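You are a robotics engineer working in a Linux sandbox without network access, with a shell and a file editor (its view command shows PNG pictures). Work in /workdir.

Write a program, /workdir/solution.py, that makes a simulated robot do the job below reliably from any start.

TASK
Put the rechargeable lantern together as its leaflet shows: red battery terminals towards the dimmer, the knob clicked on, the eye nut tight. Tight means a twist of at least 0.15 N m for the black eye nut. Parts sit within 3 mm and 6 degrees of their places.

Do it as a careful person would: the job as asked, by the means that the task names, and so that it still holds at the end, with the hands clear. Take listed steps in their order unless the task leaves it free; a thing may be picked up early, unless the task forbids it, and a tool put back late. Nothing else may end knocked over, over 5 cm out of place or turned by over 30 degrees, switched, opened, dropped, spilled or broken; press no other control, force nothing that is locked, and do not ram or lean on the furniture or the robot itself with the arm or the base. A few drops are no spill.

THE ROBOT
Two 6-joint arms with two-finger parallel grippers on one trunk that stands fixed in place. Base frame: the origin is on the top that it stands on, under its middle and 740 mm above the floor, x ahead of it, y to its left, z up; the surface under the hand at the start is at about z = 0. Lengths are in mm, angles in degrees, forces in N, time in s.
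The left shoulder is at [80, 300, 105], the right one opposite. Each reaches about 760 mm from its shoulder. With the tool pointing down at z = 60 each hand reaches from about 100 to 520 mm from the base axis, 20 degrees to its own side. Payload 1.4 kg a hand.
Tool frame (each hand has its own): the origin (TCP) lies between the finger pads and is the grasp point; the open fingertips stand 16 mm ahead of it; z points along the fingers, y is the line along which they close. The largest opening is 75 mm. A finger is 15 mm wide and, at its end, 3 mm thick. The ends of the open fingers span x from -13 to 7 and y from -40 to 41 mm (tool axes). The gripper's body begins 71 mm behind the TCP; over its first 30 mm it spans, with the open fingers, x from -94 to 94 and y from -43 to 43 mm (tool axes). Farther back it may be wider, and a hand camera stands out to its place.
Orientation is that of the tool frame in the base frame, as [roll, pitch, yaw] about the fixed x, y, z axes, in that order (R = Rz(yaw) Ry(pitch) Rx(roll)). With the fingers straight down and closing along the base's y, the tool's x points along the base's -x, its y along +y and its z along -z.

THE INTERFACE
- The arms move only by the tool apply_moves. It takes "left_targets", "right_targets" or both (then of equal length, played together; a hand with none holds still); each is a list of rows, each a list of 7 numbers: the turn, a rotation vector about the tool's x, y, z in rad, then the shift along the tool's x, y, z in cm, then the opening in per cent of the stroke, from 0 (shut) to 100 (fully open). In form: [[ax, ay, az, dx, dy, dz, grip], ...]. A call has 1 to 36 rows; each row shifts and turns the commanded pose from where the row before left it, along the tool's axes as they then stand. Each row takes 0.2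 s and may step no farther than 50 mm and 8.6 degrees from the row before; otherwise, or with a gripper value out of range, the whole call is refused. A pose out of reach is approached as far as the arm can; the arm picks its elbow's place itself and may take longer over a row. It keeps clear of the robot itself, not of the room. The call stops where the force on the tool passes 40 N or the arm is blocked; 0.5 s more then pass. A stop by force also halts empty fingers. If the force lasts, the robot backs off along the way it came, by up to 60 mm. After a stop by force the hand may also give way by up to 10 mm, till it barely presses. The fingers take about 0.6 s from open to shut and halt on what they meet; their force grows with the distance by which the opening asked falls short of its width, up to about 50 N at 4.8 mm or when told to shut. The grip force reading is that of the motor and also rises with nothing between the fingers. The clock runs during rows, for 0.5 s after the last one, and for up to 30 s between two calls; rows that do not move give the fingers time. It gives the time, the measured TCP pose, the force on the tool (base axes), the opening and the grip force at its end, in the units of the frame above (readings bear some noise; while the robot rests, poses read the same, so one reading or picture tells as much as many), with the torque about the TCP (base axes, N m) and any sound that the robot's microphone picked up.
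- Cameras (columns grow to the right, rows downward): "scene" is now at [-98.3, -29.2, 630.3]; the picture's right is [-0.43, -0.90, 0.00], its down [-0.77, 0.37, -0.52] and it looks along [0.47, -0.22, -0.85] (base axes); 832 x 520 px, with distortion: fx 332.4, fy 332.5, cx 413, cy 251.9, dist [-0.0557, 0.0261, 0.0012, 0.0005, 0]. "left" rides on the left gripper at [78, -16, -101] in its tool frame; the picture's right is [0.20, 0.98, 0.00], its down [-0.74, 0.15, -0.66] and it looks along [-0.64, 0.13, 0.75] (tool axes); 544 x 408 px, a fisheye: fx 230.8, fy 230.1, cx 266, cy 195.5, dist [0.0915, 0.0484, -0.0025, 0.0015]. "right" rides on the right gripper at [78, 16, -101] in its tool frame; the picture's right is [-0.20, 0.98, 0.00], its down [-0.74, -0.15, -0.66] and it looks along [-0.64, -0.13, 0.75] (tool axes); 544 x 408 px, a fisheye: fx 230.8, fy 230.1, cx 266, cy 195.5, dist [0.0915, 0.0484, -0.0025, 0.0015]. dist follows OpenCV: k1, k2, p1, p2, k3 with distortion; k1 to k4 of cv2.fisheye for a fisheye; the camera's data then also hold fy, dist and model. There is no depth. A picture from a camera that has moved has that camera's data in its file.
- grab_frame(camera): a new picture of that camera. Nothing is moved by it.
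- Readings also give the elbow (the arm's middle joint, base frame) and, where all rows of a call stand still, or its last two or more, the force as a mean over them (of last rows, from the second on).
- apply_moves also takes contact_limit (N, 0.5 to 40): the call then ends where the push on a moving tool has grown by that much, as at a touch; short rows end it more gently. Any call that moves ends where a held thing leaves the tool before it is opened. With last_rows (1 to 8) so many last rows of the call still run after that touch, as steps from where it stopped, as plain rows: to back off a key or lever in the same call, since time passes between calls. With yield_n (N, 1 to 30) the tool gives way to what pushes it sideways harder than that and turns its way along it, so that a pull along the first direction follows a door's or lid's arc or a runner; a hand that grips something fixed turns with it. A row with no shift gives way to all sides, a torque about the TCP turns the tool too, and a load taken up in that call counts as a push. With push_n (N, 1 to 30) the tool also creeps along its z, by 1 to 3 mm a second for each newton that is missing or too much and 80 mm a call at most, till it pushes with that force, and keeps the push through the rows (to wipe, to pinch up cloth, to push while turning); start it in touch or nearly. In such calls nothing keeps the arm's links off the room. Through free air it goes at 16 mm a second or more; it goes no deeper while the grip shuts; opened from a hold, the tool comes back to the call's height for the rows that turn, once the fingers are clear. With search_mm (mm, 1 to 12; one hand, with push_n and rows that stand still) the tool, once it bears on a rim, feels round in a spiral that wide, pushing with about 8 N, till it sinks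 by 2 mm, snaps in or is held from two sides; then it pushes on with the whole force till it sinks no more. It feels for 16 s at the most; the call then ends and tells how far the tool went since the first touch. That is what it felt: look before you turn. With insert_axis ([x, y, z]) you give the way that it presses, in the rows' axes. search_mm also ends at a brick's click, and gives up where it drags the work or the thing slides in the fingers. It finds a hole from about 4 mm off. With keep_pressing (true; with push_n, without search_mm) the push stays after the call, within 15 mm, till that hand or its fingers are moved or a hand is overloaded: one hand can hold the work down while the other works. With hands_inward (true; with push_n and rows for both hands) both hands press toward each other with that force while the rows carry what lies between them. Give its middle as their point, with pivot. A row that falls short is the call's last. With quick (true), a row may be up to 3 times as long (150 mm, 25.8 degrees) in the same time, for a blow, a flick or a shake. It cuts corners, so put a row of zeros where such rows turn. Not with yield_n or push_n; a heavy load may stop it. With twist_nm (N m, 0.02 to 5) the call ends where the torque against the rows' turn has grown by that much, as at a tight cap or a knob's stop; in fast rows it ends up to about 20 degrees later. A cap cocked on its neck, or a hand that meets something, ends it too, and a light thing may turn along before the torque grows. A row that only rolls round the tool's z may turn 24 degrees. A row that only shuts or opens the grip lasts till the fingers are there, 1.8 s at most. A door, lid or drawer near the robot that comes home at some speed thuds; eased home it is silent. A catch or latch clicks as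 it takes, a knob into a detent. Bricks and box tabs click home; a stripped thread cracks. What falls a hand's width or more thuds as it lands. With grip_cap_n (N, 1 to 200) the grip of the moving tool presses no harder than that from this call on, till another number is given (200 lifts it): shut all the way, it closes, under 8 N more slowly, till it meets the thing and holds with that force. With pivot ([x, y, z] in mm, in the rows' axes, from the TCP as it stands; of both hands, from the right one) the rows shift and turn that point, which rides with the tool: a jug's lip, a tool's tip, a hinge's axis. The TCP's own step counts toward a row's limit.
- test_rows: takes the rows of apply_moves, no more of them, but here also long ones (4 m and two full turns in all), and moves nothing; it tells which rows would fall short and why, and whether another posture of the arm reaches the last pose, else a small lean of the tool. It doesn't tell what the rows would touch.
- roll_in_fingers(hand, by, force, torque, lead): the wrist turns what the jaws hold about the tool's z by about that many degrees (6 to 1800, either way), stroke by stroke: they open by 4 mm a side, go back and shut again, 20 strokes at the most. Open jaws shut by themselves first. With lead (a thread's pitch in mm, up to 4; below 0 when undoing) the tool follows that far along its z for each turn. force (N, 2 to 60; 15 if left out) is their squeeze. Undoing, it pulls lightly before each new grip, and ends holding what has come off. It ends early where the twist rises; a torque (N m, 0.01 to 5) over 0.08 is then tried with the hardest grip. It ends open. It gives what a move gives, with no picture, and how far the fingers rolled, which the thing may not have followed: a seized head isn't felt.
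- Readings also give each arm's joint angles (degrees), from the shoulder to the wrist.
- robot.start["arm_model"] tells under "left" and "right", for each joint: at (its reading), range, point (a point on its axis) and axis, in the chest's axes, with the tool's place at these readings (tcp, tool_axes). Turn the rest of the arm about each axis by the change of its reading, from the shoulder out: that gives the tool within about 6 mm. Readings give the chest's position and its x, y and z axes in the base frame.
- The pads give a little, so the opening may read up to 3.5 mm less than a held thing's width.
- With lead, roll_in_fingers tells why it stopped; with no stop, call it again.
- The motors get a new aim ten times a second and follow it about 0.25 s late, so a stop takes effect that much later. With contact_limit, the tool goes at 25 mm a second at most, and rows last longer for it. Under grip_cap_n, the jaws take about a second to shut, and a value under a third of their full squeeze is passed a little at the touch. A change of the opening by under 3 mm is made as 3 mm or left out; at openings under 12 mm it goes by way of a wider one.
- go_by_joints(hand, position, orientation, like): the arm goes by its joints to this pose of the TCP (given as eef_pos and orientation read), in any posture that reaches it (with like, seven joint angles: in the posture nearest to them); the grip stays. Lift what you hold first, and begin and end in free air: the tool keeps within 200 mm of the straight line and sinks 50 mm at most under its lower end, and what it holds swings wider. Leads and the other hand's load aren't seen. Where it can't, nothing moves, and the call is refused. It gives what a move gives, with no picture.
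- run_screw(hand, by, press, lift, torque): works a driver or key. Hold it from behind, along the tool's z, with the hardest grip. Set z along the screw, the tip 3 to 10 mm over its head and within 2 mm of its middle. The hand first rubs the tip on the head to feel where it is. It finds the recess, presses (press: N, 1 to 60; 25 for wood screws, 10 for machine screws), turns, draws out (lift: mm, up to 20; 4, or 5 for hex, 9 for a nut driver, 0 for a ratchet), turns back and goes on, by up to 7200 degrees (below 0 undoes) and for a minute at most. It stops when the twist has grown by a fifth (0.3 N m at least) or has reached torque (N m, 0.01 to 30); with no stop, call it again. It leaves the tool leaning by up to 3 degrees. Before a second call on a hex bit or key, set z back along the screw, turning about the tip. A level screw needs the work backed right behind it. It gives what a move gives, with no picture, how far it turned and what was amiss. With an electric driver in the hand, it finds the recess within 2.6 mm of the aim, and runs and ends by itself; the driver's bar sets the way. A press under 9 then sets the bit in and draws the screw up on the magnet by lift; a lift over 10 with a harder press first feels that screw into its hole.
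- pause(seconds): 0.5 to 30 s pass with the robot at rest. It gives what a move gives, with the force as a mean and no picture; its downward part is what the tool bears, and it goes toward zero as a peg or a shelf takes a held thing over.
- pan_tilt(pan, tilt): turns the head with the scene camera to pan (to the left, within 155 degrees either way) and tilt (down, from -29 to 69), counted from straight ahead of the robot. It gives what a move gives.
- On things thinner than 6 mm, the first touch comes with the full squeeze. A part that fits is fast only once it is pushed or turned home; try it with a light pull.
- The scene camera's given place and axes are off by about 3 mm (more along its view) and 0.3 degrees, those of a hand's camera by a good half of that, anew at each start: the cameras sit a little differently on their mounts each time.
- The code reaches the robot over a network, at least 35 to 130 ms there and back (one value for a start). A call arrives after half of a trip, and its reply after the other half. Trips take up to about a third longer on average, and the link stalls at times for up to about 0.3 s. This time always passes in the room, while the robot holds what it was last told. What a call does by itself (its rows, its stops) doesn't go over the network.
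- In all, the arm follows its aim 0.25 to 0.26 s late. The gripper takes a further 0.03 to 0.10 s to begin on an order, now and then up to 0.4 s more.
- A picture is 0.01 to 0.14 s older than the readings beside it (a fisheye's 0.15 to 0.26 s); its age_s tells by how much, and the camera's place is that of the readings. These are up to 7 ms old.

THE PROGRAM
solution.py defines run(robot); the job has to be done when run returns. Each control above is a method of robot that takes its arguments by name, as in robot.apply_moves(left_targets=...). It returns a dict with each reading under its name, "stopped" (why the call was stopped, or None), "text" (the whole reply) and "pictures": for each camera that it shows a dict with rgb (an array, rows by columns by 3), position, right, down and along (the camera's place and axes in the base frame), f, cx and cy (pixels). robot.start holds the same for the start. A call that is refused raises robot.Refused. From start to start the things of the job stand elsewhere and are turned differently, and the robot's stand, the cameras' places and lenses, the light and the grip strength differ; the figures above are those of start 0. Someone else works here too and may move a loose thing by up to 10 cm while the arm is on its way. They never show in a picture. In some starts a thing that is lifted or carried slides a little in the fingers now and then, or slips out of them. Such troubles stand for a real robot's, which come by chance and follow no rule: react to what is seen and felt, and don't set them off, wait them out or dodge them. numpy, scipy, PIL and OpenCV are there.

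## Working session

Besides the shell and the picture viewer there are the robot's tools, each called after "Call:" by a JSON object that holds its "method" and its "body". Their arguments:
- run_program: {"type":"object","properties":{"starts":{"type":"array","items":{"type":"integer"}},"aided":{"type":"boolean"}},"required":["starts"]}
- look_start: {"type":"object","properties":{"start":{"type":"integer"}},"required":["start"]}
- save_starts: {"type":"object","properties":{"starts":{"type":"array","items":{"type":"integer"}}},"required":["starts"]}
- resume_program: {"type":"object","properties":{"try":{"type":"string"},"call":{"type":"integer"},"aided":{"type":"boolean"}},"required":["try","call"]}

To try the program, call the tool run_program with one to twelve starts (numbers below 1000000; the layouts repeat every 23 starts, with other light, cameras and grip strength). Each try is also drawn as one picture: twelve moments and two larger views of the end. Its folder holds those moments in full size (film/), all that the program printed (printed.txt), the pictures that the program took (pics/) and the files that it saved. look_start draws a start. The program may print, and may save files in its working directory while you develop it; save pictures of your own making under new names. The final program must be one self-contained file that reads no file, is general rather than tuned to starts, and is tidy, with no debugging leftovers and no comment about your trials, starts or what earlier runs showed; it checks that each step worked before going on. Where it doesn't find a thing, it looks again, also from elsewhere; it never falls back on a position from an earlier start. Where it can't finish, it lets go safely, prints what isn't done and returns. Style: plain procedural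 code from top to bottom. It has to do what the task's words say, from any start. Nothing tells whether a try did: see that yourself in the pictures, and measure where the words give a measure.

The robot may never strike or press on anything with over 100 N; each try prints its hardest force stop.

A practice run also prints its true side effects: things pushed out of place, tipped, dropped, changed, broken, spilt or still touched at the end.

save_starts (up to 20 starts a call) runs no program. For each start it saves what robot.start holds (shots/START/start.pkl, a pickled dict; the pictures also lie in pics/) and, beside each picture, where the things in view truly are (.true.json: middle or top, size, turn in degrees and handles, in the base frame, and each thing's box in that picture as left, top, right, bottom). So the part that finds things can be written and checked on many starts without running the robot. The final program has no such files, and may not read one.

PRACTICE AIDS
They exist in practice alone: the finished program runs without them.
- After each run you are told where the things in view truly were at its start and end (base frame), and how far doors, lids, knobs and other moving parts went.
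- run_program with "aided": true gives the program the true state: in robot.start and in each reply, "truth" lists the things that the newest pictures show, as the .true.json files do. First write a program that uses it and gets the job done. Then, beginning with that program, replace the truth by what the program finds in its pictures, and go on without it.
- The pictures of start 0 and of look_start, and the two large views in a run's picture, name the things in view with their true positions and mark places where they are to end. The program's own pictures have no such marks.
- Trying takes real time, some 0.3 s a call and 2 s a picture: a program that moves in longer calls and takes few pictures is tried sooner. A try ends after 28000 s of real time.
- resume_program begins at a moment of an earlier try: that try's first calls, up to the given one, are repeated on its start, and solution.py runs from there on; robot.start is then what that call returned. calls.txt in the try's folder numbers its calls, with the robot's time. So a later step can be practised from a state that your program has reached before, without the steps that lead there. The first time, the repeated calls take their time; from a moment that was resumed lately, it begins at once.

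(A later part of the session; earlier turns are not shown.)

```bash
cd /workdir/dev && cat src/50_room* src/52_fallen* src/55_survey*
```

```text
# ---------------------------------------------------------------- the room and how near an arm comes to it

def solid(x, y, height, angle=0, half_x=0, half_y=0, rounding=0, wall=FULL, rise=0, padding=0):
    """An upright box with rounded corners, hollow beyond its wall, its top rising along y, padded all round."""
    return x, y, height, angle, half_x, half_y, rounding, wall, rise, padding


# The room that the robot keeps free round its trunk, its mast and the feet of its arms.
ROBOT_SOLIDS = [solid(0, 0, 11, padding=72)] + [solid(-18 - 27 * step, 0, 113 + 84 * step, padding=40) for step in range(5)]
ROBOT_SOLIDS += [piece for y in (300, -300) for piece in (solid(62, y, 21, half_y=82, padding=51), solid(61, y, 112, padding=73))]
LINK_BALLS = [np.array([(0, 0, z, r, r) for z, r in ((60, 42), (115, 42), (170, 45), (220, 50), (264, 55))], float),
              np.array([(x, 0, z, r, r - 20) for x, z, r in ((-45, 45, 50), (-60, 100, 40), (-60, 150, 38), (-60, 200, 38))], float),
              np.array([(0, 0, 0, 42, 64), (0, 0, 74, 38, 60)], float)]
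NO_LOAD = np.zeros((0, 5))
PARKED = np.array([-100., 10, 70, 80, 90, 0])
ARM_BALLS = sum(len(balls) for balls in LINK_BALLS)

room = {}  # the table's map, pose and half sizes; wall and leaflets as fixed solids; unknown things as clutter


def part_solids(name, pose):
    if pose[Z, Z] > .9:
        return [solid(*pose[:2, 3], pose[Z, 3] + bulk[4], heading(pose), *bulk[:4]) for bulk in BULK[KIND[name]]]
    corners = moved(pose, SHAPES[KIND[name]][0].reshape(-1, 3))
    centre, size, angle = cv2.minAreaRect(np.float32(corners[:, :2]))
    return [solid(*centre, corners[:, Z].max(), angle, size[0] / 2, size[1] / 2)]


def obstacles(*but):
    """The solids of the room and of all the parts that are neither held nor named."""
    standing = parts_on(None) + (parts_on("base") if "base" in parts_on(None) else [])
    parts = [piece for name in standing if name not in but for piece in part_solids(name, located(name))]
    return room["fixed"] + room["clutter"] + parts


def distance(points, solids):
    """How far each point is from the nearest of the solids."""
    nearest, points = np.full(points.shape[:-1], 1e3, np.float32), np.float32(points)
    low, high = points.reshape(-1, 3).min(0) - 90, points.reshape(-1, 3).max(0) + 90
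    for x, y, height, angle, half_x, half_y, rounding, wall, rise, padding in np.array(solids, float).tolist():
        size = np.hypot(half_x, half_y) + rounding + padding
        if x + size < low[X] or x - size > high[X] or y + size < low[Y] or y - size > high[Y]:
            continue
        cos, sin = float(np.cos(np.radians(angle))), float(np.sin(np.radians(angle)))
        dx, dy = points[..., X] - x, points[..., Y] - y
        along = dy * cos - dx * sin
        a, b = abs(dx * cos + dy * sin) - half_x, abs(along) - half_y
        side = np.sqrt(np.maximum(a, 0) ** 2 + np.maximum(b, 0) ** 2) + np.minimum(np.maximum(a, b), 0) - rounding
        side = np.maximum(side, -side - wall)
        above = (points[..., Z] - height - rise * along) / (1 + rise * rise) ** .5
        outside = np.sqrt(np.maximum(side, 0) ** 2 + np.maximum(above, 0) ** 2)
        nearest = np.minimum(nearest, outside + np.minimum(np.maximum(side, above), 0) - padding)
    return nearest


def body_balls(hand, joints, gap, load=NO_LOAD):
    """The centres and the two radii of the balls that fill an arm: first its links, then its hand and load."""
    sets = LINK_BALLS + [np.r_[hand_balls(hand, gap), load]]
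    centres = [moved(pose, balls[:, :3]) for pose, balls in zip(link_poses(hand, joints), sets)]
    return np.concatenate(centres, -2), *np.concatenate(sets)[:, 3:].T


def load_balls(name, grip):
    """Balls that fill a part held at this pose in the tool's frame."""
    half_x, half_y, rounding = BULK[KIND[name]][0][:3]
    radius = min(12, max(rounding, min(half_x, half_y)))
    angle = np.radians(np.arange(0, 360, 30 if rounding > 30 else 90) + 45)
    ring = np.c_[np.cos(angle), np.sin(angle)]
    ring = np.sign(ring) * (np.array([half_x, half_y]) - radius * .7) if half_x else ring * (rounding - radius)
    heights = np.arange(radius * .8, max(BULK[KIND[name]][0][4] - radius / 2, radius), 1.5 * radius)
    centres = moved(grip, np.array([(*place, z) for place in ring for z in heights]))
    return np.c_[centres, np.full((len(centres), 2), radius)]


def other_hand(hand):
    return HANDS[1 - HANDS.index(hand)]


def arm_solids(hand, joints):
    """An idle arm as solids that the other one must keep out of."""
    centres, radii, _ = body_balls(hand, joints, 75)
    extra = np.where(np.arange(len(radii)) < len(LINK_BALLS[0]), 13, 30)
    return [solid(*centre, padding=radius + more) for centre, radius, more in zip(centres, radii, extra) if radius > 14]


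def nearness(hand, joints, gap, solids):
    centres, radii, _ = body_balls(hand, joints, gap)
    return (distance(centres, solids) - radii).min(-1)


def lowest(hand, tools, gap, load=NO_LOAD):
    """How low the hand and its load get at these poses of the tool."""
    balls = np.r_[hand_balls(hand, gap), load]
    return (tools[..., Z, :3] @ balls[:, :3].T + tools[..., Z, 3:] - balls[:, 3] - 4 * (balls[:, 3] > 14)).min(-1)


def clearance(hand, joints, gap, solids, load=NO_LOAD, idle=None):
    """How near these postures come to the solids, the robot and its idle arm, and how low the hand gets."""
    centres, radii, kept_free = body_balls(hand, joints, gap, load)
    near = (distance(centres[..., 3:, :], solids) - radii[3:]).min(-1)
    robot = ROBOT_SOLIDS + arm_solids(other_hand(hand), arms[other_hand(hand)]["joints"] if idle is None else idle)
    as_read = body_balls(hand, joints - offsets(hand), gap, load)[0]
    near = np.minimum(near, 7 + (distance(as_read[..., 5:, :], robot) - kept_free[5:]).min(-1))
    bulky = ARM_BALLS + np.flatnonzero(radii[ARM_BALLS:] > 11.5)
    apart = norm(centres[..., bulky, None, :] - centres[..., None, :8, :], axis=-1) - radii[bulky, None] - radii[:8]
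    for posture in arms[hand]["barred"]:
        near = np.minimum(near, 1.5 * norm((joints - posture) * [1, 1, 1, .5, .5, .2], axis=-1) - 3)
    return np.minimum(near, apart.min((-1, -2))), lowest(hand, tool_pose(hand, joints), gap, load)


def table_margin(points):
    return (room["half"] - abs(moved(inv(room["table"]), points)[..., :2])).min(-1)
# ---------------------------------------------------------------- parts that have fallen

# The ways that a kind can lie on the table other than upright, as turns about its x and y.
FALLS = {"battery": [(0, 90), (0, -90), (90, 0), (-90, 0), (180, 0)], "dimmer": [(90, 0), (-90, 0), (0, 90), (0, -90)],
         "knob": [(0, 90), (0, 180)], "column": [(0, 90)], "globe": [(0, 90)], "nut": [(0, 90), (0, 128)],
         "hood": [(0, 180)], "deck": [(0, 180)]}
BRIGHT = ("red", "blue", "yellow", "table")  # the colour classes that no other one is taken for

fallen = set()  # the parts that may lie in any pose at all


def grounded(name, poses):
    """These poses, raised or lowered until the part just touches the table."""
    faces, paint = SHAPES[KIND[name]]
    return shift(z=-moved(poses, faces[paint != PAINT["eye"], 0])[..., Z].min(-1)) @ poses


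def rests(name):
    """The poses in which a part lies still on the table with its middle over the origin, upright first."""
    about_x, about_y = np.transpose([(0, 0)] + FALLS.get(KIND[name], []))
    return grounded(name, turn(X, about_x) @ turn(Y, about_y) @ shift(z=-HEIGHT[name] / 2))


def strewn(name, count):
    """Points all over a part, their normals scaled to add up to its outline, and their paints."""
    faces, paint = SHAPES[KIND[name]]
    areas = norm(normals(faces), axis=1) / 2
    face = np.searchsorted(np.cumsum(areas), (np.arange(count) + .5) / count * areas.sum())
    a, b, c, d = faces[face].transpose(1, 0, 2)
    u, v = np.outer([.7549, .5698], np.arange(count))[..., None] % 1
    near, far = a + u * (b - a), d + u * (c - d)
    normal = np.cross((1 - v) * (b - a) + v * (c - d), far - near) * 4 / count / areas[face, None]
    return near + v * (far - near), normal, paint[face]


def weigh_pixels(view, name):
    """Adds to a view how much each pixel speaks for or against each paint, given the other parts; and how far those are."""
    others = [posed(inv(view["pose"]) @ located(part), PLAIN[KIND[part]]) for part in things if part != name]
    half_x, half_y = room["half"] - 10
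    others += [posed(inv(view["pose"]) @ room["table"], block(0, 0, half_x, half_y, (0, -9), ("table", None, -9)))]
    others += [posed(inv(view["pose"]) @ pose, SHAPES["leaflet"]) for pose in room["leaflets"]]
    faces, paint = join(view["hand"], *others)
    face, view["depth"] = render(view, faces)
    known = np.append(paint, PAINT["blank"])[face]
    shiny = view["steel"] * (1 - view["black"])
    # Black and green take on the red of the base, and the column has yellow dots.
    shown = {**view, "steel": np.maximum(shiny, .35 * view["steel"]), "green": np.maximum(view["green"], .4 * view["table"]),
             "black": np.maximum(view["black"], .3 * view["red"] * ramp(view["image"].mean(2), 50, 35)),
             "white": np.maximum(view["white"], view["yellow"]), "hole": 3 * view["hole"], "blank": .33 + .67 * shiny}
    view["votes"] = {}
    for own in set(SHAPES[KIND[name]][1]):
        alike = (COLOUR == COLOUR[own]) | ~np.isin(COLOUR, BRIGHT) & (COLOUR[own] not in BRIGHT)
        explained = cv2.dilate(np.float32(alike[known]), np.ones((3, 3)))
        view["votes"][own] = np.minimum((shown[COLOUR[own]] - .35) / .65, 9 * (1 - explained)) * view["clear"]


def agreement(views, surface, poses, place):
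    """How well a part at each of these poses near a place covers what the pictures show of it, up to about 1."""
    points, normal, paint = surface
    total = 0
    for view in views:
        local = inv(view["pose"]) @ poses
        at = moved(local, points)
        far, uv = norm(at, axis=-1), pixels(view, at)
        share = (normal @ np.swapaxes(local[:, :3, :3], 1, 2) * -at).sum(2).clip(0) / far ** 3
        share *= norm(place - view["pose"][:3, 3]) ** 2 * (far < sample(view["depth"], uv) + 4)
        for own in set(paint):
            total = total + (sample(view["votes"][own], uv[:, paint == own]) * share[:, paint == own]).sum(1)
    return total / len(views)


def likeliest_place(views, name, near):
    """The place where all the pictures have a patch of a part's colours."""
    line = np.arange(-130, 131, 5)
    places = near * [1, 1, 0] + grid(line, line, np.arange(8, 175, 8))
    places = places[(table_margin(places) > 0) & (distance(places, room["fixed"]) > 0)]
    places = places[(places[:, Z] < HEIGHT[name] / 2 + 20) | (distance(places, obstacles(name)) < HEIGHT[name] / 2 + 15)]
    strength = 0
    for view in views:
        size = min(RADIUS[name], 25) * view["f"] / norm(near - view["pose"][:3, 3]) / 2
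        patch = np.max([votes for own, votes in view["votes"].items() if COLOUR[own] not in ("hole", "blank")], 0).clip(0, 1)
        patch = cv2.GaussianBlur(patch, (0, 0), size) - cv2.GaussianBlur(patch, (0, 0), 4 * size)
        strength = strength + sample(patch, pixels(view, moved(inv(view["pose"]), places))).clip(0) ** .7
    return places[strength.argmax()]


def climb(views, name, place, poses, spread):
    """Improves on these poses by random steps of shrinking spread, dropping the worse ones; returns the best and its agreement."""
    surface = strewn(name, 300)
    for scale in np.geomspace(1, .08, 16):
        centres = shift(*moved(poses, np.array([[0, 0, HEIGHT[name] / 2]]))[:, 0].T)
        steps = dice.normal(size=(max(8, 300 // len(poses)), len(poses), 6)) * spread * scale
        steps[0] = 0
        tried = centres @ twist(steps) @ inv(centres) @ poses
        scores = agreement(views, surface, tried.reshape(-1, 4, 4), place).reshape(len(steps), -1)
        scores -= (grounded(name, tried) - tried)[..., Z, 3].clip(3) / 50
        better = np.argsort(-scores.max(0))[:max(2, len(poses) * 3 // 4)]
        poses = tried[scores.argmax(0)[better], better]
    centre = shift(z=HEIGHT[name] / 2)
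    twins = poses[0] @ centre @ np.array([np.eye(4), turn(X, 180), turn(Y, 180), turn(Z, 180)]) @ inv(centre)
    twins = twins[(twins[:, Z, Z] > -.3) | (KIND[name] in ("battery", "knob")) | (twins[:, Z, Z] == poses[0, Z, Z])]
    scores = agreement(views, strewn(name, 4000), twins, place)
    return scores.max(), twins[scores.argmax()]


def on_table(name, pose):
    """Whether a part at this pose is too low, and too far from the base and the deck, to lie on anything else."""
    under = [part for part in ("base", "deck") if part != name and part in things and norm((located(part) - pose)[:2, 3]) < RADIUS[part]]
    return not under and (pose - grounded(name, pose))[Z, 3] < 9


def lie_of(views, name, place):
    """The pose in which a part lies at a place: still on the table, unless it leans on something."""
    lies = [climb(views, name, place, shift(*place[:2]) @ turn(Z, np.arange(0, 360, 15)) @ rest, [6, 6, 1, 0, 0, 12]) for rest in rests(name)]
    lies = [(score, grounded(name, pose) if on_table(name, pose) else pose) for score, pose in lies]
    if distance(place, obstacles(name)) < np.hypot(RADIUS[name], HEIGHT[name] / 2):
        turns = np.r_[Rotation.random(200, 1).as_rotvec(degrees=True), grid([0], [0], range(0, 360, 20))]
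        tumbled = shift(*place) @ twist(np.c_[0 * turns, turns]) @ shift(z=-HEIGHT[name] / 2)
        score, pose = climb(views, name, place, tumbled, [5, 5, 5, 15, 15, 15])
        lies.append((.92 * score, pose))
    return max(lies, key=lambda lie: lie[0])[1]
# ---------------------------------------------------------------- the head camera's survey

CELL = 5.
CELLS = grid(np.arange(-1100, 1100, CELL), np.arange(-1100, 1100, CELL), [0])
USUAL_LIKENESS = {"base": .8, "battery": .62, "dimmer": .62, "deck": .9, "knob": .8,
                  "reflector": .85, "column": .65, "globe": .8, "hood": .95, "nut": .75}

mistakes = []  # (kind, pose) where a closer look did not find what the head camera saw


def cover(view, corners, grow=0):
    """Marks the part of a picture that these points span as hidden."""
    local = moved(inv(view["pose"]), corners)
    if (local[:, Z] > 20).sum() > 2:
        hull = cv2.convexHull(np.int32(pixels(view, local[local[:, Z] > 20]).clip(-3000, 3000)))
        cv2.fillConvexPoly(view["clear"], hull, 0)
        cv2.polylines(view["clear"], [hull], True, 0, 1 + grow)


def scene_view(picture):
    """A head camera's picture with its colour classes, and where the robot does not hide the table."""
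    view = {**picture, **colour_classes("scene", picture["rgb"]), "camera": "scene", "pose": camera_pose(picture)}
    view["clear"] = np.ones(view["rgb"].shape[:2], np.float32)
    ball = grid(*[[-1, -.4, .4, 1]] * 3)
    ball /= norm(ball, axis=1, keepdims=True)
    for hand in HANDS:
        centres, radii, _ = body_balls(hand, true_joints(hand), arms[hand]["gap"])
        radii = radii + np.where(np.arange(len(radii)) < ARM_BALLS, 2, 10)
        for index, (centre, radius) in enumerate(zip(centres, radii)):
            before = centres[index - 1] if 0 < index < ARM_BALLS else centre if index else shoulder(hand) - [0, 0, 70]
            cover(view, np.r_[centre + radius * ball, before + radius * ball])
        cover(view, grid([20, 100], SIDE[hand] * np.array([-404, -196]), [0, 22]))
    cover(view, np.r_[62 * ball, 52 * ball + [0, 0, 90]])
    cover(view, np.r_[26 * ball + [0, 0, 105], 26 * ball + [-130, 0, 500]])
    return view


def table_map(views):
    """For each cell of the table's plane, the most that it looked like table, or -1 if it did not show."""
    best = np.full(len(CELLS), -1.)
    for view in views:
        local = moved(inv(view["pose"]), CELLS)
        uv = pixels(view, local)
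        shown = (sample(view["clear"], uv) > .9) & (local[:, Z] > 100)
        best = np.maximum(best, np.where(shown, sample(view["table"], uv), -1))
    return best.reshape(-1, int(len(CELLS) ** .5))


def blobs(mask, least):
    count, labels, stats, _ = cv2.connectedComponentsWithStats(np.uint8(mask))
    return [np.argwhere(labels == index) for index in range(1, count) if stats[index, cv2.CC_STAT_AREA] >= least]


def find_leaflets(seen, table):
    """The notches that the leaflets' front edges cut into the bare table."""
    front, board, ends = strips = np.zeros((3, 101, 9), np.float32)
    front[9:-9, :3], board[9:-9, 4:7], ends[:8, 4:6], ends[-8:, 4:6] = 1, -1, 1, 1
    evidence = np.float32(np.where(seen < 0, 0, 2 * seen - 1))
    scores, places, turns = [], [], []
    for degrees in np.arange(-24, 24.1, 1):
        points = moved(table @ turn(Z, degrees), CELLS)
        aligned = sample(evidence, ((points - CELLS[0]) / CELL)[:, 1::-1]).reshape(seen.shape)
        fits = np.array([cv2.filter2D(aligned, -1, strip / abs(strip).sum()).ravel() for strip in strips])
        keep = np.flatnonzero((fits[0] > .3) & (fits[1] > .5) & (fits[2] > .1))
        keep = keep[table_margin(points[keep]) > 110]
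        scores, places, turns = scores + list([2, 2, 1] @ fits[:, keep]), places + list(points[keep]), turns + [degrees] * len(keep)
    leaflets = []
    for index in np.argsort(scores)[::-1]:
        if all(norm(places[index] - pose[:3, 3]) > 480 for pose in leaflets):
            leaflets.append(shift(*places[index]) @ turn(Z, heading(table) + turns[index]) @ shift(y=91))
    return leaflets


def find_room(views):
    """The table, the leaflets that stand along one of its long sides, and the wall behind them."""
    seen = room["seen"] = np.maximum(room.get("seen", -1), table_map(views))
    patches = blobs(cv2.morphologyEx(np.uint8(seen > .9), cv2.MORPH_OPEN, np.ones((3, 3))), 500)
    if not patches:
        raise Trouble("the table does not show")
    centre, size, angle = cv2.minAreaRect(np.float32(np.concatenate(patches) * CELL + CELLS[0, :2]))
    table = shift(*centre) @ turn(Z, angle + 90 * (size[1] > size[0]))
    if table[X, Y] < 0:
        table = table @ turn(Z, 180)
    half = np.array([max(size), min(size)]) / 2
    room.update(table=table, half=half)
    leaflets = find_leaflets(seen, table)
    fixed = [solid(*(table @ shift(y=half[Y] + 500))[:2, 3], 2000, heading(table), 3000, 500)]
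    for pose in leaflets:
        fixed.append(solid(*(pose @ shift(y=-31))[:2, 3], 142, heading(pose), 218, 70, rise=2))
        fixed.append(solid(*(pose @ shift(y=70))[:2, 3], 270, heading(pose), 215, 32))
    room.update(leaflets=leaflets, fixed=fixed, clutter=room.get("clutter", []))
    for view in views:
        for pose in leaflets:
            cover(view, moved(pose, SHAPES["leaflet"][0].reshape(-1, 3)), 3)


def seeds(view, name):
    """Places on the table where the picture has a patch of a part's colour."""
    height = min(HEIGHT[name], 50) / 2
    size = max(1.2, min(RADIUS[name], 25) * view["f"] / 1700)
    strength = cv2.GaussianBlur(view[MAIN_COLOUR[name]] * view["clear"], (0, 0), size)
    if RADIUS[name] < 30:
        strength = strength - cv2.GaussianBlur(view[MAIN_COLOUR[name]], (0, 0), 4 * size)
    peaks = np.argwhere((strength > .2) & (strength >= cv2.dilate(strength, np.ones((int(4 * size) | 1,) * 2))))
    directions = rays(view, peaks[:, ::-1].astype(float)) @ view["pose"][:3, :3].T
    places = view["pose"][:3, 3] + directions * (height - view["pose"][Z, 3]) / np.minimum(directions[:, Z:], -.01)
    reach = np.min([norm(places - shoulder(hand), axis=1) for hand in HANDS], 0)
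    kept = []
    for index in np.argsort(-strength[tuple(peaks.T)]):
        place = places[index] * [1, 1, 0]
        free = distance(place, room["fixed"]) > 0 and distance(place, ROBOT_SOLIDS) > -14
        if free and reach[index] < 800 and table_margin(place[None])[0] > 0:
            if all(norm(place - other) > max(20, .7 * RADIUS[name]) for other in kept):
                kept.append(place)
    return kept[:12]


def roughness(view, pose):
    """How uneven the red of a large disc is: the base has ribs, the deck is smooth."""
    ring = moved(pose @ turn(Z, np.arange(0, 360, 6)), np.array([(r, 0, 20) for r in range(18, 48, 4)]))
    uv = pixels(view, moved(inv(view["pose"]), ring))
    red, clear = sample(view["image"], uv)[..., 0], sample(view["clear"], uv) > .5
    both = clear & np.roll(clear, 2, 0)
    return np.median(abs(red - np.roll(red, 2, 0))[both] / (red[both] + 5)) if both.sum() > 20 else .07


def candidates(view, names):
    """Rows of (likeness, kind, pose) for all that may be one of these parts."""
    found = []
    for kind, name in {KIND[name]: name for name in sorted(names, key=fallen.__contains__)}.items():
        for place in seeds(view, name):
            turns = {"battery": np.arange(0, 360, 30), "dimmer": np.arange(0, 180, 30)}.get(kind, (0,))
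            reach, step = 10 + .6 * max(RADIUS[name], HEIGHT[name] / 4), 2 + RADIUS[name] / 12
            for rest in rests(name) if name in fallen else [np.eye(4)]:
                score, pose = match(view, posed(rest, SHAPES[kind]), MAIN_COLOUR[name], shift(*place), reach, step, turns)
                if kind in ("base", "deck"):
                    ribbed = ramp(roughness(view, pose), .03, .06)
                    score *= .5 + .5 * (ribbed if kind == "base" else 1 - ribbed)
                if score > .2:
                    found.append((score, kind, pose @ rest))
                turns = np.arange(0, 360, 40)
    return found


def choose_parts(found, names):
    """Gives each of these parts the likeliest candidate that no other part has; returns those left without."""
    sure = [pose[:2, 3] for score, kind, pose in found if score > .6 and kind in ("base", "battery", "deck", "knob")]
    centre = np.median(sure + [located(name)[:2, 3] for name in parts_on(None) if name not in names] or [[300, 0]], 0)
    rated = [(score / USUAL_LIKENESS[kind] * ramp(norm(pose[:2, 3] - centre), 900, 480), kind, pose) for score, kind, pose in found]
    missing = list(names)
    for name in names:
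        things.pop(name, None)
    for score, kind, pose in sorted(rated, key=lambda find: -find[0]):
        name = next((name for name in missing if KIND[name] == kind), None)
        if name and score > .62:
            taken = [(located(part), .8 * (RADIUS[part] + RADIUS[name])) for part in parts_on(None)]
            taken += [(place, 25) for wrong, place in mistakes if wrong == kind]
            if all(norm((pose - place)[:2, 3]) > space for place, space in taken):
                assume_on_table(name, pose, 5, 10 if name in BOXY else 1)
                missing.remove(name)
    return missing


def find_clutter(views):
    """Whatever else stands on the table, taken to be about as high as it is long."""
    views = [{**view, "clear": view["clear"].copy()} for view in views]
    for view in views:
        for name in parts_on(None):
            cover(view, moved(located(name), whole_shape(name)[0].reshape(-1, 3)), 10)
    seen = table_map(views)
    room["clutter"] = []
    for cells in blobs((seen >= 0) & (seen < .3) & (table_margin(CELLS) > 15).reshape(seen.shape), 8):
        centre, size, angle = cv2.minAreaRect(np.float32(cells * CELL + CELLS[0, :2]))
        if min(size) > 8:
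            room["clutter"].append(solid(*centre, np.clip(max(size), 30, 280), angle, size[0] / 2, size[1] / 2, 4))
```

```bash
cd /workdir/dev && cat src/60_plan*
```

```text
# ---------------------------------------------------------------- planning

YAWS = np.arange(0, 360, 10)
TILTS = np.arange(-60, 41, 5)
PAD = np.array([2., 0, 10])
# The ways to hold each kind: height of the fingertips, shift along y, width, the tool's yaws (None for any), a rating.
GRIPS = {
    "base": [(118, 0, 5.8, None, 0)],
    "battery": [(17, 0, 22, (90, 270), 0), (17, 10, 22, (90, 270), -4), (17, -10, 22, (90, 270), -4), (21, 0, 50, (0, 180), -2)],
    "dimmer": [(17, 0, 16, (0, 180), 0), (17, 0, 30, (90, 270), 0), (26.5, 0, 13.5, None, -24)],
    "deck": [(25, 0, 27, None, 0)],
    "knob": [(3.5, 0, 16.8, None, 0)],
    "reflector": [(.6, 0, 44, None, 0)],
    "column": [(42, 0, 23.4, None, 0)],
    "globe": [(64, 0, 50, None, 0)],
    "hood": [(17.5, 0, 28, None, 0)],
    "nut": [(2.5, 0, 28, None, 0)]}
# The turns of a part that leave it the same.
SYMMETRY = {kind: YAWS for kind in GRIPS} | {"base": [0], "battery": [0], "dimmer": [0, 180], "deck": [0]}
# How far above its seat a part begins its way down, and where the fingers may let go.
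LEAD_IN = {name: ROD_TOP + 5 - seat[Z, 3] for name, seat in SEAT.items()}
LEAD_IN.update({"first battery": 45, "second battery": 45, "dimmer": 45, "knob": 28, "nut": 25})
LET_GO = {name: 0 for name in PARTS} | {"reflector": 8.5}
# The heights at which a kind can be held from any side, and how far it may lean when let go and still come to stand.
WAISTS = {"battery": (10, 17, 25), "dimmer": (12, 19), "knob": (5, 10), "column": (16, 32, 48), "globe": (22, 42, 62), "nut": (7, 10)}
MOST_LEAN = {"battery": 12, "dimmer": 8, "knob": 20, "column": 3, "globe": 5, "nut": 25}
TABLE_LIFTS = (0, 14, 32, 55)
NUT_STROKE = 120
EASY = 20  # the rating of a seat that leaves room to spare


@functools.cache
def grips_of(kind):
    """The tool's poses in a part's frame, by way, tilt and yaw; the width of each way; and a rating."""
    tool = pointing_down(YAWS, TILTS[:, None])
    drop = -(moved(tool, np.array([(-3, 0, 16), (7.5, 0, 16)]) - PAD)[..., Z]).min(-1)
    poses = np.array([shift(0, along, tips + drop) @ tool @ shift(*-PAD) for tips, along, *_ in GRIPS[kind]])
    allowed = np.array([np.where(np.isin(YAWS, YAWS if yaws is None else yaws), rating, -np.inf) for *_, yaws, rating in GRIPS[kind]])
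    return poses, [way[2] for way in GRIPS[kind]], allowed[:, None] - .12 * abs(TILTS + 5)[:, None] - ramp(abs(TILTS), 30, 60)[:, None] * 8


def wide_gap(width):
    return min(75, width + 13)


def rate_path(hand, tools, lifts, gap, solids, own=(), slack=0):
    """How well the arm can lower the tool straight down to each of these poses; -inf where it cannot."""
    joints = arm_joints(hand, shift(z=np.array(lifts, float)) @ tools[..., None, :, :])
    spare = joint_room(joints - offsets(hand)).min(-1)
    rating = np.full(spare.shape, -np.inf)
    able = (spare > 3 - slack) & (abs(np.diff(joints, axis=-2)).max((-1, -2)) < 50) & (joints[..., 2].min(-1) > 28 - slack)
    if able.any():
        near, low = (value.min(-1) for value in clearance(hand, joints[able], gap, solids, idle=PARKED))
        inner = nearness(hand, joints[able], gap, own).min(-1) if own else 9
        value = 1.5 * np.minimum(near, 14) + np.minimum(spare[able], 9) + 2 * np.minimum(inner, 4)
        rating[able] = np.where((near > 3 - slack) & (low > -1.5 - slack) & (inner > -.8 - slack), value, -np.inf)
    return rating


def rate_on_table(hand, name, pose, tools, width):
    """The rating of picking a part up from a pose, or of setting it down there."""
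    solids = obstacles(name, *parts_on(name))
    return rate_path(hand, pose @ tools, TABLE_LIFTS, wide_gap(width), solids, part_solids(name, pose))


def rate_seating(hand, name, base, tools, width, slack=0):
    """The rating of lowering a part into its seat; a far-stretched arm is too soft to do it well."""
    before = list(PARTS)[:list(PARTS).index(name)]
    own = [piece for part in before for piece in part_solids(part, base @ SEAT[part])]
    lifts = np.linspace(LET_GO[name], LEAD_IN[name], 2 + int(LEAD_IN[name] / 28))
    solids = obstacles(name, *before, *parts_on("base")) + part_solids("base", base)[-1:]
    turns, gap = ((0, NUT_STROKE / 2, -NUT_STROKE / 2), width + 9) if name == "nut" else ((0,), width + 5)
    ratings = [rate_path(hand, base @ SEAT[name] @ turn(Z, degrees) @ tools, lifts, gap, solids, own, slack) for degrees in turns]
    return np.min(ratings, 0) - .1 * max(0, reach_error(hand, base[:3, 3], 0) - 420)


def table_ratings(hand, name, pose):
    poses, widths, _ = grips_of(KIND[name])
    return np.array([rate_on_table(hand, name, pose, tools, width) for tools, width in zip(poses, widths)])


def seat_ratings(hand, name, base):
    """The rating of each grip for seating a part, in the best of the turns that leave it the same."""
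    poses, widths, rating = grips_of(KIND[name])
    seating = np.full(rating.shape, -np.inf)
    for way, width in enumerate(widths):
        allowed = np.isfinite(rating[way])
        seating[way][allowed] = rate_seating(hand, name, base, poses[way][allowed], width)
    return rating + np.max([np.roll(seating, degrees // 10, -1) for degrees in SYMMETRY[KIND[name]]], 0)


def free_spots(name, centre, margin):
    """Places on the table with room for a part, the roomiest and nearest to centre first."""
    places = grid(np.arange(0, 620, 20.), np.arange(-760, 760, 20.), [5])
    space = distance(places, ROBOT_SOLIDS + obstacles(name, *parts_on(name))) - RADIUS[name]
    rating = np.minimum(space, 2.5 * margin) - .25 * centre(places)
    rating[(space < margin) | (table_margin(places) < RADIUS[name] + 40)] = -np.inf
    spots = []
    for index in np.argsort(-rating)[:np.isfinite(rating).sum()]:
        if len(spots) < 10 and all(norm(places[index, :2] - spot[:2, 3]) > 50 for spot in spots):
            spots.append(shift(*places[index, :2]))
    return spots


def best_grip(name, ratings):
    """The best rating, and its grip as the tool's pose in the part's frame and the row of GRIPS."""
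    index = np.unravel_index(ratings.argmax(), ratings.shape)
    return ratings[index], (grips_of(KIND[name])[0][index], GRIPS[KIND[name]][index[0]])


def ways_to(name, picks, spot):
    """For each turn of a part at a spot, the best (rating, hand, grip) that brings it there from its pick."""
    ways = [(-np.inf, None, None)] * len(YAWS)
    for hand, pick in picks.items():
        if np.isfinite(pick).any():
            put = table_ratings(hand, name, spot)
            for step in range(len(YAWS)):
                rating, grip = best_grip(name, pick + np.roll(put, -step, -1))
                ways[step] = max(ways[step], (rating, hand, grip), key=lambda way: way[0])
    return ways


def pick_ratings(name):
    return {hand: table_ratings(hand, name, located(name)) + grips_of(KIND[name])[2] for hand in HANDS}


def reach_error(hand, places, ideal):
    return abs(norm(places[..., :2] - shoulder(hand)[:2], axis=-1) - ideal)


def plan_part(name, relay_cost):
    """The next move of a part as (hand, grip, goal): into its seat if goal is None, else to a handier spot."""
    picks, plans = pick_ratings(name), []
    seats = {hand: seat_ratings(hand, name, located("base")) for hand in HANDS}
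    for hand in HANDS:
        rating, grip = best_grip(name, picks[hand] - grips_of(KIND[name])[2].clip(-99) + seats[hand])
        plans.append((rating - 6 * (not arms[hand]["calibrated"]), hand, grip, None))
    last = max(HANDS, key=lambda hand: seats[hand].max())
    if max(plan[0] for plan in plans) < seats[last].max() + 38 - relay_cost:
        here = located(name)[:3, 3]
        for spot in free_spots(name, lambda places: reach_error(last, places, 320) + .25 * norm(places - here, axis=1), 22):
            onward = table_ratings(last, name, spot)
            for step, (rating, hand, grip) in enumerate(ways_to(name, picks, spot)):
                second = (np.roll(onward, -step, -1) + seats[last]).max()
                plans.append((second + min(0, rating - 62) - relay_cost, hand, grip, spot @ turn(Z, YAWS[step])))
            if max(plan[0] for plan in plans) > seats[last].max() + 30 - relay_cost:
                break
    rating, *plan = max(plans, key=lambda plan: plan[0])
    return plan if np.isfinite(rating) else plan_righting(name)


def plan_landing(hand, name, tools, gap, ratings, slack=0):
    """The best (rating, tool, goal) for setting down a part held in one of these ways: upright, or else on its side."""
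    leans = np.r_[np.linspace(-1, 1, 7) * (MOST_LEAN[KIND[name]] + 2 * slack), -90, 90] if KIND[name] in WAISTS else np.zeros(1)
    lies = grounded(name, twist(leans[:, None, None] * np.c_[np.zeros((len(tools), 3)), tools[:, :3, Y]]) @ shift(z=-HEIGHT[name] / 2))
    ratings = np.where(lowest(hand, lies @ tools, gap) > -1.5 - slack, ratings - 2 * abs(leans)[:, None], -np.inf)
    lean, way = np.unravel_index(np.argsort(-ratings, axis=None)[:min(150, np.isfinite(ratings).sum())], ratings.shape)
    here, best = located(name)[:3, 3], (-np.inf, None, None)
    spots = free_spots(name, lambda places: reach_error(hand, places, 340) + .25 * norm(places - here, axis=1), 18 + HEIGHT[name] / 3)
    for spot in spots[:6] if len(way) else ():
        goals = spot @ turn(Z, YAWS[:, None]) @ lies[lean, way]
        # What lies with its top towards the shoulder is the easiest to stand up next.
        inward = goals[..., :2, Z] @ (shoulder(hand) - spot[:3, 3])[:2] / 25
        total = ratings[lean, way] + inward + rate_path(hand, goals @ tools[way], TABLE_LIFTS, gap, obstacles(name), slack=slack)
        yaw, choice = np.unravel_index(total.argmax(), total.shape)
        best = max(best, (total.max(), tools[way[choice]], goals[yaw, choice]), key=lambda landing: landing[0])
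    return best


def plan_rest(hand, name):
    """A free place and turn in which a hand can set down what it holds."""
    goal = plan_landing(hand, name, inv(held_pose(hand, name))[None], arms[hand]["gap"] + 7, 0, 2.5)[2]
    if goal is None:
        raise Trouble(f"there is no room to set the {name} down")
    return goal


def grips_from_above(name):
    """For each way to hold a part, all the tool's poses in its frame that come from above as it lies now."""
    poses, _, rating = grips_of(KIND[name])
    for way, upright, allowed in zip(GRIPS[KIND[name]], poses, np.isfinite(rating)):
        _, along, width, yaws, _ = way
        heights = WAISTS.get(KIND[name], []) if yaws or name not in BOXY else []
        height, yaw, tilt = grid(heights, yaws or YAWS, np.arange(-180, 180, 5)).T
        tools = np.r_[upright[allowed], shift(0, along, height) @ pointing_down(yaw, tilt) @ shift(*-PAD)]
        up = (located(name) @ tools)[:, Z]
        yield way, tools[(up[:, Z] < -.45) & (abs(up[:, Y]) < .75)]


def way_out(name):
    """How far a part has to be lifted before it can be carried off."""
    on_rod = name in fallen and norm((middle(name) - middle("base"))[:2]) < 10
    return max(TABLE_LIFTS[-1], on_rod * (ROD_TOP + 8 - (located(name) - grounded(name, located(name)))[Z, 3]))


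def plan_righting(name):
    """The move (hand, grip, goal) that stands a fallen part up on the table, or turns it over on its way there."""
    foreign = obstacles(*PARTS)
    own, lifts = obstacles(name)[len(foreign):], np.linspace(0, 1, 5) ** 1.5 * way_out(name)
    plans = []
    for slack, narrower in ((0, 0), (1, 5), (2.5, 8)):
        for hand in HANDS:
            for way, tools in grips_from_above(name):
                gap, poses = wide_gap(way[2]), located(name) @ tools
                ratings = rate_path(hand, poses, lifts, gap - narrower, foreign, own, slack) + way[4] - 25 * abs(poses[:, Z, Y])
                able = np.argsort(-ratings)[:min(250, np.isfinite(ratings).sum())]
                if len(able):
                    rating, tool, goal = plan_landing(hand, name, tools[able], gap, ratings[able])
                    plans.append((rating - 20 * (not arms[hand]["calibrated"]), hand, (tool, way), goal))
        if any(np.isfinite(plan[0]) for plan in plans):
            return max(plans, key=lambda plan: plan[0])[1:]
    raise Trouble(f"the {name} cannot be gripped where it has fallen")


def workability(base):
    """How well the hardest part can be seated on a base at this pose."""
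    hand, worst = min(HANDS, key=lambda hand: reach_error(hand, base[:3, 3], 320)), np.inf
    for name in ("deck", "nut", "reflector", "column", "knob", "dimmer", "first battery", "second battery"):
        worst = min(worst, seat_ratings(hand, name, base).max())
        if worst == -np.inf:
            break
    return worst


def plan_base():
    """The move (hand, grip, goal) that brings the base to where all seats are in easy reach, or None if it is there."""
    here = located("base")
    best, plan = workability(here) + 10, None
    if best > 10 + EASY:
        return None
    picks = pick_ratings("base")

    def remoteness(places):
        return np.min([reach_error(hand, places, 320) + 90 * (not arms[hand]["calibrated"]) for hand in HANDS], 0) \
            + .2 * norm(places - here[:3, 3], axis=1)

    for spot in free_spots("base", remoteness, 15):
        ways = ways_to("base", picks, spot)
        steps = [step for step in np.argsort(abs((YAWS - heading(here) + 180) % 360 - 180)) if ways[step][0] > 40]
        for step in steps[:9:4]:
            rating = workability(spot @ turn(Z, YAWS[step]))
            if rating > best:
                best, plan = rating, (*ways[step][1:], spot @ turn(Z, YAWS[step]))
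        if best > EASY + 5:
            break
    return plan


def joint_path(knots, step):
    lengths = np.r_[0, np.cumsum(abs(np.diff(knots, axis=0) * [1, 1, .8, .5, .5, .4]).max(1) + 1e-6)]
    along = np.linspace(0, lengths[-1], 2 + int(lengths[-1] / step))
    return np.array([np.interp(along, lengths, column) for column in np.transpose(knots)]).T


def held_pose(hand, name):
    return inv(true_tool(hand)) @ located(name)


def route(hand, goal):
    """The knots of a way in joint space that keeps hand and load high, clear of things and about level."""
    start, gap, held = true_joints(hand), arms[hand]["gap"], parts_on(hand)
    load = load_balls(held[0], held_pose(hand, held[0])) if held else NO_LOAD
    upright = inv(true_tool(hand))[:3, Z]
    solids = obstacles()
    least = np.minimum(np.minimum(*clearance(hand, np.array([start, goal]), gap, solids, load)) - 1, 8)

    def costs(choices, step):
        paths = [joint_path(np.array([start, *vias, goal]), step) for vias in choices]
        joints = np.concatenate(paths)
        near, low = clearance(hand, joints, gap, solids, load)
        need = np.minimum(8, np.minimum(*[end + .7 * abs(joints - at).max(1) for end, at in zip(least, (start, goal))]))
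        lean = np.degrees(np.arccos((tool_pose(hand, joints)[:, Z, :3] @ upright).clip(-1, 1))) * bool(held)
        cost = 1 + 6 * ramp(near, 45, 0) ** 2 + 1.5 * ramp(low, 110, 20) + (lean / (10 if "base" in held else 25)) ** 2
        cost += 300 * (joint_room(joints - offsets(hand)) < -2)
        cost += 300 * (np.minimum(near, low) < need) * (1 + (need - np.minimum(near, low)) / 20)
        pieces = np.split(cost, np.cumsum([len(path) for path in paths])[:-1])
        return np.array([(piece.mean() * norm(np.diff(path, axis=0), axis=1).sum(), piece.max()) for piece, path in zip(pieces, paths)])

    straight = np.array([.7 * start + .3 * goal, .3 * start + .7 * goal])
    if costs([straight], .7)[0, 1] < (300 if abs(goal - start).max() < 12 else 2.5):
        return np.array([start, goal])
    lifted = [np.array([start, goal]) + [0, -a, -b, c, 0, 0] for a, b, c in grid([0, 12, 30], [0, 15], [0, 20])]
    for step, spread, rounds in ((3, 12, 4), (1.5, 30, 8), (1.5, 60, 12)):
        choices = np.array([straight] + lifted)
        for attempt in range(rounds):
            choices = choices.clip(JOINT_LOW + 2 + offsets(hand), JOINT_HIGH - 2 + offsets(hand)).clip([-180, -90, 28, -90, 0, -180])
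            best = choices[costs(choices, step)[:, 0].argmin()]
            choices = best + dice.normal(size=(16, 2, 6)) * np.linspace(0, spread * (1 - attempt / rounds), 16)[:, None, None]
        if costs([best], .7)[0, 1] < 300:
            return np.array([start, *best, goal])
    arms[hand]["barred"].append(goal)
    raise Trouble(f"no free way for the {hand} hand")


def viewpoints(hand, target, avoid, slant):
    """Postures from which the hand's camera looks down on a place, the best first."""
    yaw, tilt, away = grid(np.arange(0, 360, 15), [-55, -40, -25, -12, 0, 12, 25], [80, 120, 170]).T
    joints = arm_joints(hand, shift(*target) @ pointing_down(yaw, tilt) @ shift(-12, 0, -away))
    able = (joint_room(joints - offsets(hand)) > 4) & (joints[:, 2] > 30)
    if not able.any():
        return []
    joints, tilt, away = joints[able], tilt[able], away[able]
    near = np.minimum(*clearance(hand, joints, arms[hand]["gap"], obstacles()))
    rating = np.minimum(near, 50) - .5 * abs(tilt - slant) - .1 * away - .12 * abs(joints - true_joints(hand)).max(1)
    for earlier in avoid:
        rating -= 40 * ramp(norm(joints - earlier, axis=1), 110, 0)
    order = np.argsort(-rating)
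    return list(joints[order[near[order] > (16 if arms[hand]["calibrated"] else 32)]])
```

```bash
cd /workdir/dev && cat src/70_motion* src/80_look*
```

```text
# ---------------------------------------------------------------- moving the arms

STIFFNESS = np.array([80., 80, 80, 10, 10, 10])  # N m per radian
FRICTION = np.array([.28, .6, .48, .35, .4, .32])  # degrees by which a joint trails its command

link = {"heard": ""}  # the robot, its last reply, and the sounds since they were last asked for


def read_pose(reply, hand):
    pose = shift(*reply[hand + "_eef_pos"])
    pose[:3, :3] = Rotation.from_euler("xyz", reply[hand + "_orientation"], degrees=True).as_matrix()
    return pose


def connect(robot):
    link.update(robot=robot, reply=robot.start)
    for hand in HANDS:
        tool, gap = read_pose(robot.start, hand), robot.start[hand + "_finger_gap"]
        arms[hand] = {"joints": arm_joints(hand, tool), "gap": gap, "command": tool, "opening": min(100, gap / .75),
                      "lead": np.array([-FRICTION, FRICTION]), "errors": np.zeros(18), "calibrated": False, "barred": [],
                      "mount": inv(tool) @ camera_pose(robot.start["pictures"][hand])}
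        doubt(hand, ARM_SPREAD)
        align_camera(hand, robot.start["pictures"][hand])


def ask(control, **arguments):
    try:
        return getattr(link["robot"], control)(**arguments)
    except link["robot"].Refused as refusal:
        raise Trouble(f"the robot refused {control}: {refusal}")


def call(control, **arguments):
    reply = link["reply"] = ask(control, **arguments)
    for hand in HANDS:
        note_joints(hand, read_pose(reply, hand))
        arms[hand]["gap"] = reply[hand + "_finger_gap"]
    link["heard"] += str(reply.get("heard") or "")
    return reply


def picture(camera):
    return ask("grab_frame", camera=camera)["pictures"][camera]


def commanded(hand):
    return arm_joints(hand, arms[hand]["command"])


def rows_through(hand, poses):
    steps = untwist(inv(poses[:-1]) @ poses[1:])
    rows = np.c_[np.radians(steps[:, 3:]), steps[:, :3] / 10, np.full(len(steps), arms[hand]["opening"])]
    return {hand + "_targets": rows.tolist()}


def falls_short(hand, poses, reply):
    """Whether the robot says that a row is out of its reach; the first such posture is barred from now on."""
    row = re.search(r"(?:out of reach|would fall short).*?row (\d+)", reply["text"])
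    if row:
        arms[hand]["barred"].append(arm_joints(hand, poses[int(row[1])]) + offsets(hand))
    return bool(row)


def passable(hand, path):
    """Asks the robot whether the arm can go through these true joint angles."""
    joints = path[np.int32(np.linspace(0, len(path) - 1, 36))] - offsets(hand)
    poses = np.r_[[arms[hand]["command"]], tool_pose(hand, joints.clip(JOINT_LOW + .2, JOINT_HIGH - .2))]
    return not falls_short(hand, poses, ask("test_rows", **rows_through(hand, poses)))


def play(hand, joints, **options):
    """Commands these joint angles row by row; returns whether the robot went through them all."""
    arm, poses = arms[hand], [arms[hand]["command"]]
    for before, after in zip([commanded(hand), *joints], joints):
        after = np.clip(after, JOINT_LOW + .2, JOINT_HIGH - .2)
        step = untwist(inv(poses[-1]) @ tool_pose(hand, after))
        pieces = 1 + int(max(norm(step[:3]) / 40, norm(step[3:]) / 7))
        poses += list(tool_pose(hand, np.linspace(before, after, pieces + 1)[1:]))
    for first in range(0, len(poses) - 1, 36):
        chunk = np.array(poses[first:first + 37])
        reply = call("apply_moves", **rows_through(hand, chunk), **options)
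        if falls_short(hand, chunk, reply) or reply["stopped"]:
            arm["command"] = tool_pose(hand, arm["joints"] + arm["lead"].mean(0) * (not reply["stopped"]))
            return False
        arm["command"] = chunk[-1]
    return True


def set_gap(hand, gap, **options):
    arms[hand]["opening"] = float(np.clip(gap / .75, 0, 100))
    play(hand, [commanded(hand)] * (7 if options else 2), **options)


def follow(hand, path, free=True):
    """Takes the arm through true joint angles, leading each joint by its friction, which free moves measure."""
    arm, commands = arms[hand], []
    start = at = arm["joints"]
    lead, way = commanded(hand) - at, np.zeros(6)
    for goal in np.array(path) - offsets(hand):
        moving = abs(goal - at) > .025
        way, at = np.where(moving, np.sign(goal - at), way), np.where(moving, goal, at)
        lead = np.where(way == 0, lead, np.where(way > 0, arm["lead"][1], arm["lead"][0]))
        commands.append(at + lead)
    if not play(hand, commands + commands[-1:]):
        raise Trouble(f"the {hand} hand was stopped: {link['reply']['stopped'] or 'out of reach'}")
    if free:
        missed = ((at - arm["joints"]) * abs(way)).clip(-1, 1)
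        shared = np.where(abs(at - start) > 3, 1, .35)
        arm["lead"] += missed * [np.where(way < 0, .9, shared), np.where(way > 0, .9, shared)]
        width = np.clip(arm["lead"][1] - arm["lead"][0], FRICTION, 4 * FRICTION)
        arm["lead"] = arm["lead"].mean(0).clip(-2.5, 2.5) + np.array([-width, width]) / 2


def eased(count):
    share = np.arange(1, count + 1) / count
    return share * share * (3 - 2 * share)


def travel(hand, goal, descent=0):
    """Takes the arm to a posture from which the tool can then go straight down by so much."""
    onward = arm_joints(hand, shift(z=np.linspace(0, -descent, 2 + int(descent / 3))) @ tool_pose(hand, goal))
    for _ in range(3):
        path = joint_path(route(hand, goal), .25)
        if passable(hand, np.r_[path[::4], onward]):
            rows = 4 + len(path) // (13 if parts_on(hand) else 17)
            return follow(hand, path[np.int32(np.round(eased(rows) * (len(path) - 1)))])
        if abs(onward - arms[hand]["barred"][-1]).max(1).min() < 2:
            break
    raise Trouble(f"the {hand} arm would meet the robot")


def line_to(hand, start, goal, step=6):
    """The joint angles along a straight line of the tool."""
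    way = untwist(inv(start) @ goal)
    shares = eased(1 + int(1.5 * max(norm(way[:3]), 3 * norm(way[3:])) / step))
    joints = arm_joints(hand, start @ twist(shares[:, None] * way))
    if joint_room(joints - offsets(hand)).min() < -1.5:
        raise Trouble(f"the {hand} hand cannot reach that far")
    return joints


def glide(hand, goal, step=9, free=True):
    follow(hand, line_to(hand, true_tool(hand), goal, step), free)


def reachable(hand, path):
    """As much of a path as the arm can follow."""
    return path[:np.append(joint_room(path - offsets(hand)) > -1.5, False).argmin()]


def lift(hand, height, free=True):
    """Takes the hand straight up by so much, or as far as it reaches."""
    path = reachable(hand, arm_joints(hand, shift(z=height * eased(1 + int(height / 6))) @ true_tool(hand)))
    if len(path):
        follow(hand, path, free)


def settle(hand, goal, within, point=(0, 0, 10)):
    """Brings a point of the tool to within so much of where it has to be."""
    for _ in range(4):
        error = untwist(inv(goal @ shift(*point)) @ true_tool(hand) @ shift(*point))
        if norm(error[:3]) < within and norm(error[3:]) < .25 + within / 2:
            return
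        glide(hand, goal)


def strain(hand, joints, newtons):
    """How far the commands must run ahead of these postures for the pads to press straight down."""
    heights = (tool_pose(hand, joints[..., None, :] + np.r_[np.zeros((1, 6)), 1e-3 * np.eye(6)]) @ shift(*PAD))[..., Z, 3]
    return -newtons * np.degrees(np.degrees(heights[..., 1:] - heights[..., :1])) / STIFFNESS


def press_along(hand, path, newtons, **options):
    """Takes the arm through true joint angles while it presses down; returns whether it went all the way."""
    way, lead = (np.gradient(path, axis=0) / .1).clip(-1, 1), arms[hand]["lead"]
    commands = path - offsets(hand) + lead.mean(0) + way * (lead[1] - lead[0]) / 2 + strain(hand, path, newtons)
    return play(hand, commands, **options)


def relax(hand):
    play(hand, np.linspace(commanded(hand), arms[hand]["joints"] + arms[hand]["lead"].mean(0), 4)[1:])
# ---------------------------------------------------------------- looking

def sweep(pans):
    views = []
    for pan in pans:
        call("pan_tilt", pan=pan, tilt=56)
        views.append(scene_view(picture("scene")))
    find_room(views)
    return views


def park(hand, swing=PARKED[0], lean=PARKED[1]):
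    """Folds an arm up high, swung about that far inward from straight ahead."""
    postures = grid(np.arange(-130, 31, 10.), [-50, -35, -15, 10, 25], [50, 70, 90], [80], [90], [0])
    postures = postures[joint_room(postures) > 4]
    near, low = clearance(hand, postures, 75, obstacles())
    out = norm(tool_pose(hand, postures)[:, :2, 3] - shoulder(hand)[:2], axis=1)
    rating = 2 * np.minimum(near, 50) + np.minimum(low, 210) - .2 * out - abs(postures[:, :2] - [swing, lean]).sum(1)
    for posture in postures[np.argsort(-rating)[:4]]:
        if abs(posture - true_joints(hand)).max() < 6:
            return
        try:
            return travel(hand, posture)
        except Trouble:
            continue


def survey(names, found=()):
    """Finds parts with the head camera, with the arms held now this way and now that; returns those that never show."""
    views, found = [], list(found)
    for attempt, (swing, lean) in enumerate([(-120, 10), (-10, 25), (-70, -50), (20, -35)]):
        for hand in HANDS:
            park(hand, swing, lean)
        views = views[-3:] + sweep((-50, 0, 50) if attempt < 2 else (-85, -30, 25, 80))
        found += [find for view in views[3 * (attempt > 0):] for find in candidates(view, names)]
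        missing = choose_parts(found, names)
        if not missing:
            break
    find_clutter(views)
    return missing


def look_round(view, name):
    """Fits what a picture shows besides the named part."""
    for part in sorted(parts_on(None), key=lambda part: -RADIUS[part]):
        if part not in (name, things[name]["on"], *fallen) and in_view(view, part):
            (refine if part == "base" and name in fallen else sight)(view, part)
    for part in parts_on("base"):
        if part != name and in_view(view, part) and not carried_with("base"):
            refine(view, part)


def look(hand, name):
    """Takes a picture and fits the named part and others near by; returns whether that one showed."""
    view, body = hand_view(hand, picture(hand)), things[name]["on"] or name
    if name in fallen:
        shown = refine(view, name, 7)
    else:
        shown = sight(view, body) or body == "base" and refine(view, body, 6) or sight(view, body, far=True)
    if name != body:
        shown = sits(view, name)
        if shown:
            refine(view, name, 5)
    look_round(view, name)
    return shown


def visit(hand, target, visited, slant=0):
    """Takes the hand's camera to a new side of a place."""
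    for posture in viewpoints(hand, target, visited, slant)[:3]:
        try:
            travel(hand, posture)
            break
        except Trouble:
            continue
    visited.append(true_joints(hand))


def examine(hand, name):
    """Looks at a part from above: from several sides if the arm is new or the part's turn is not plain."""
    visited, sightings = [], 0
    needed = 1 if arms[hand]["calibrated"] else 5
    while len(visited) < needed + 3:
        visit(hand, middle(name), visited)
        sightings += look(hand, name)
        if sightings >= needed and (things[name]["turn known"] or len(SYMMETRY[KIND[name]]) > 2):
            arms[hand]["calibrated"] = True
            return True
    return False


def home_in(hand, name):
    """Three slanted views of the likeliest place for a part near where it was, and that place."""
    start = place = middle(name)
    visited, views, aims = [], [], []
    while len(views) < 6 and sum(norm(aim - place) < 40 for aim in aims[-3:]) < 3:
        visit(hand, place, visited, -25)
        aims.append(place)
        views.append(hand_view(hand, picture(hand)))
        look_round(views[-1], name)
        weigh_pixels(views[-1], name)
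        if len(views) > 1:
            place = likeliest_place(views, name, start)
    return views[-3:], place


def support(hand, views, name, guess):
    """Takes up a guess at where a part is; returns how well its colours and edges then fit these views."""
    assume(name, *guess)
    if agreement(views, strewn(name, 1000), located(name)[None], middle(name))[0] < .03:
        return 0
    anew = (hand_view(hand, view) for view in views)
    return np.mean([merit(fit(view, name, inv(view["pose"]) @ located(name), 5)) for view in anew])


def search(hand, name):
    """Finds out how a part lies that may have fallen: in its seat, upright on the table or askew; returns whether it showed."""
    before = things[name]["on"], things[name]["pose"], SEATED_SPREAD
    fallen.add(name)
    assume(name, None, located(name), SEATED_SPREAD)
    if not arms[hand]["calibrated"]:
        examine(hand, min(set(parts_on(None)) - fallen, key=lambda part: reach_error(hand, middle(part), 320) - RADIUS[part]))
    views, place = home_in(hand, name)
    proud = 2.5 * (name in ("knob", "nut"))
    seated = "base", shift(z=proud) @ SEAT[name], SEATED_SPREAD + proud * np.eye(6)[Z]
    askew = None, lie_of(views, name, place), [2, 2, 2, 4, 4, 4]
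    choice = np.argmax([.5, support(hand, views, name, seated) + .04, support(hand, views, name, askew)])
    assume(name, *[before, seated, askew][choice])
    if choice:
        for view in views:
            refine(hand_view(hand, view), name, 5)
        things[name].update({"seen": True, "turn known": choice == 1})
    pose = located(name)
    standing = choice and on_table(name, pose) and pose[Z, Z] > .99
    if standing:
        assume_on_table(name, shift(*pose[:2, 3]) @ turn(Z, heading(pose)), 2, 5)
    if standing or things[name]["on"]:
        fallen.remove(name)
    return bool(choice)
```

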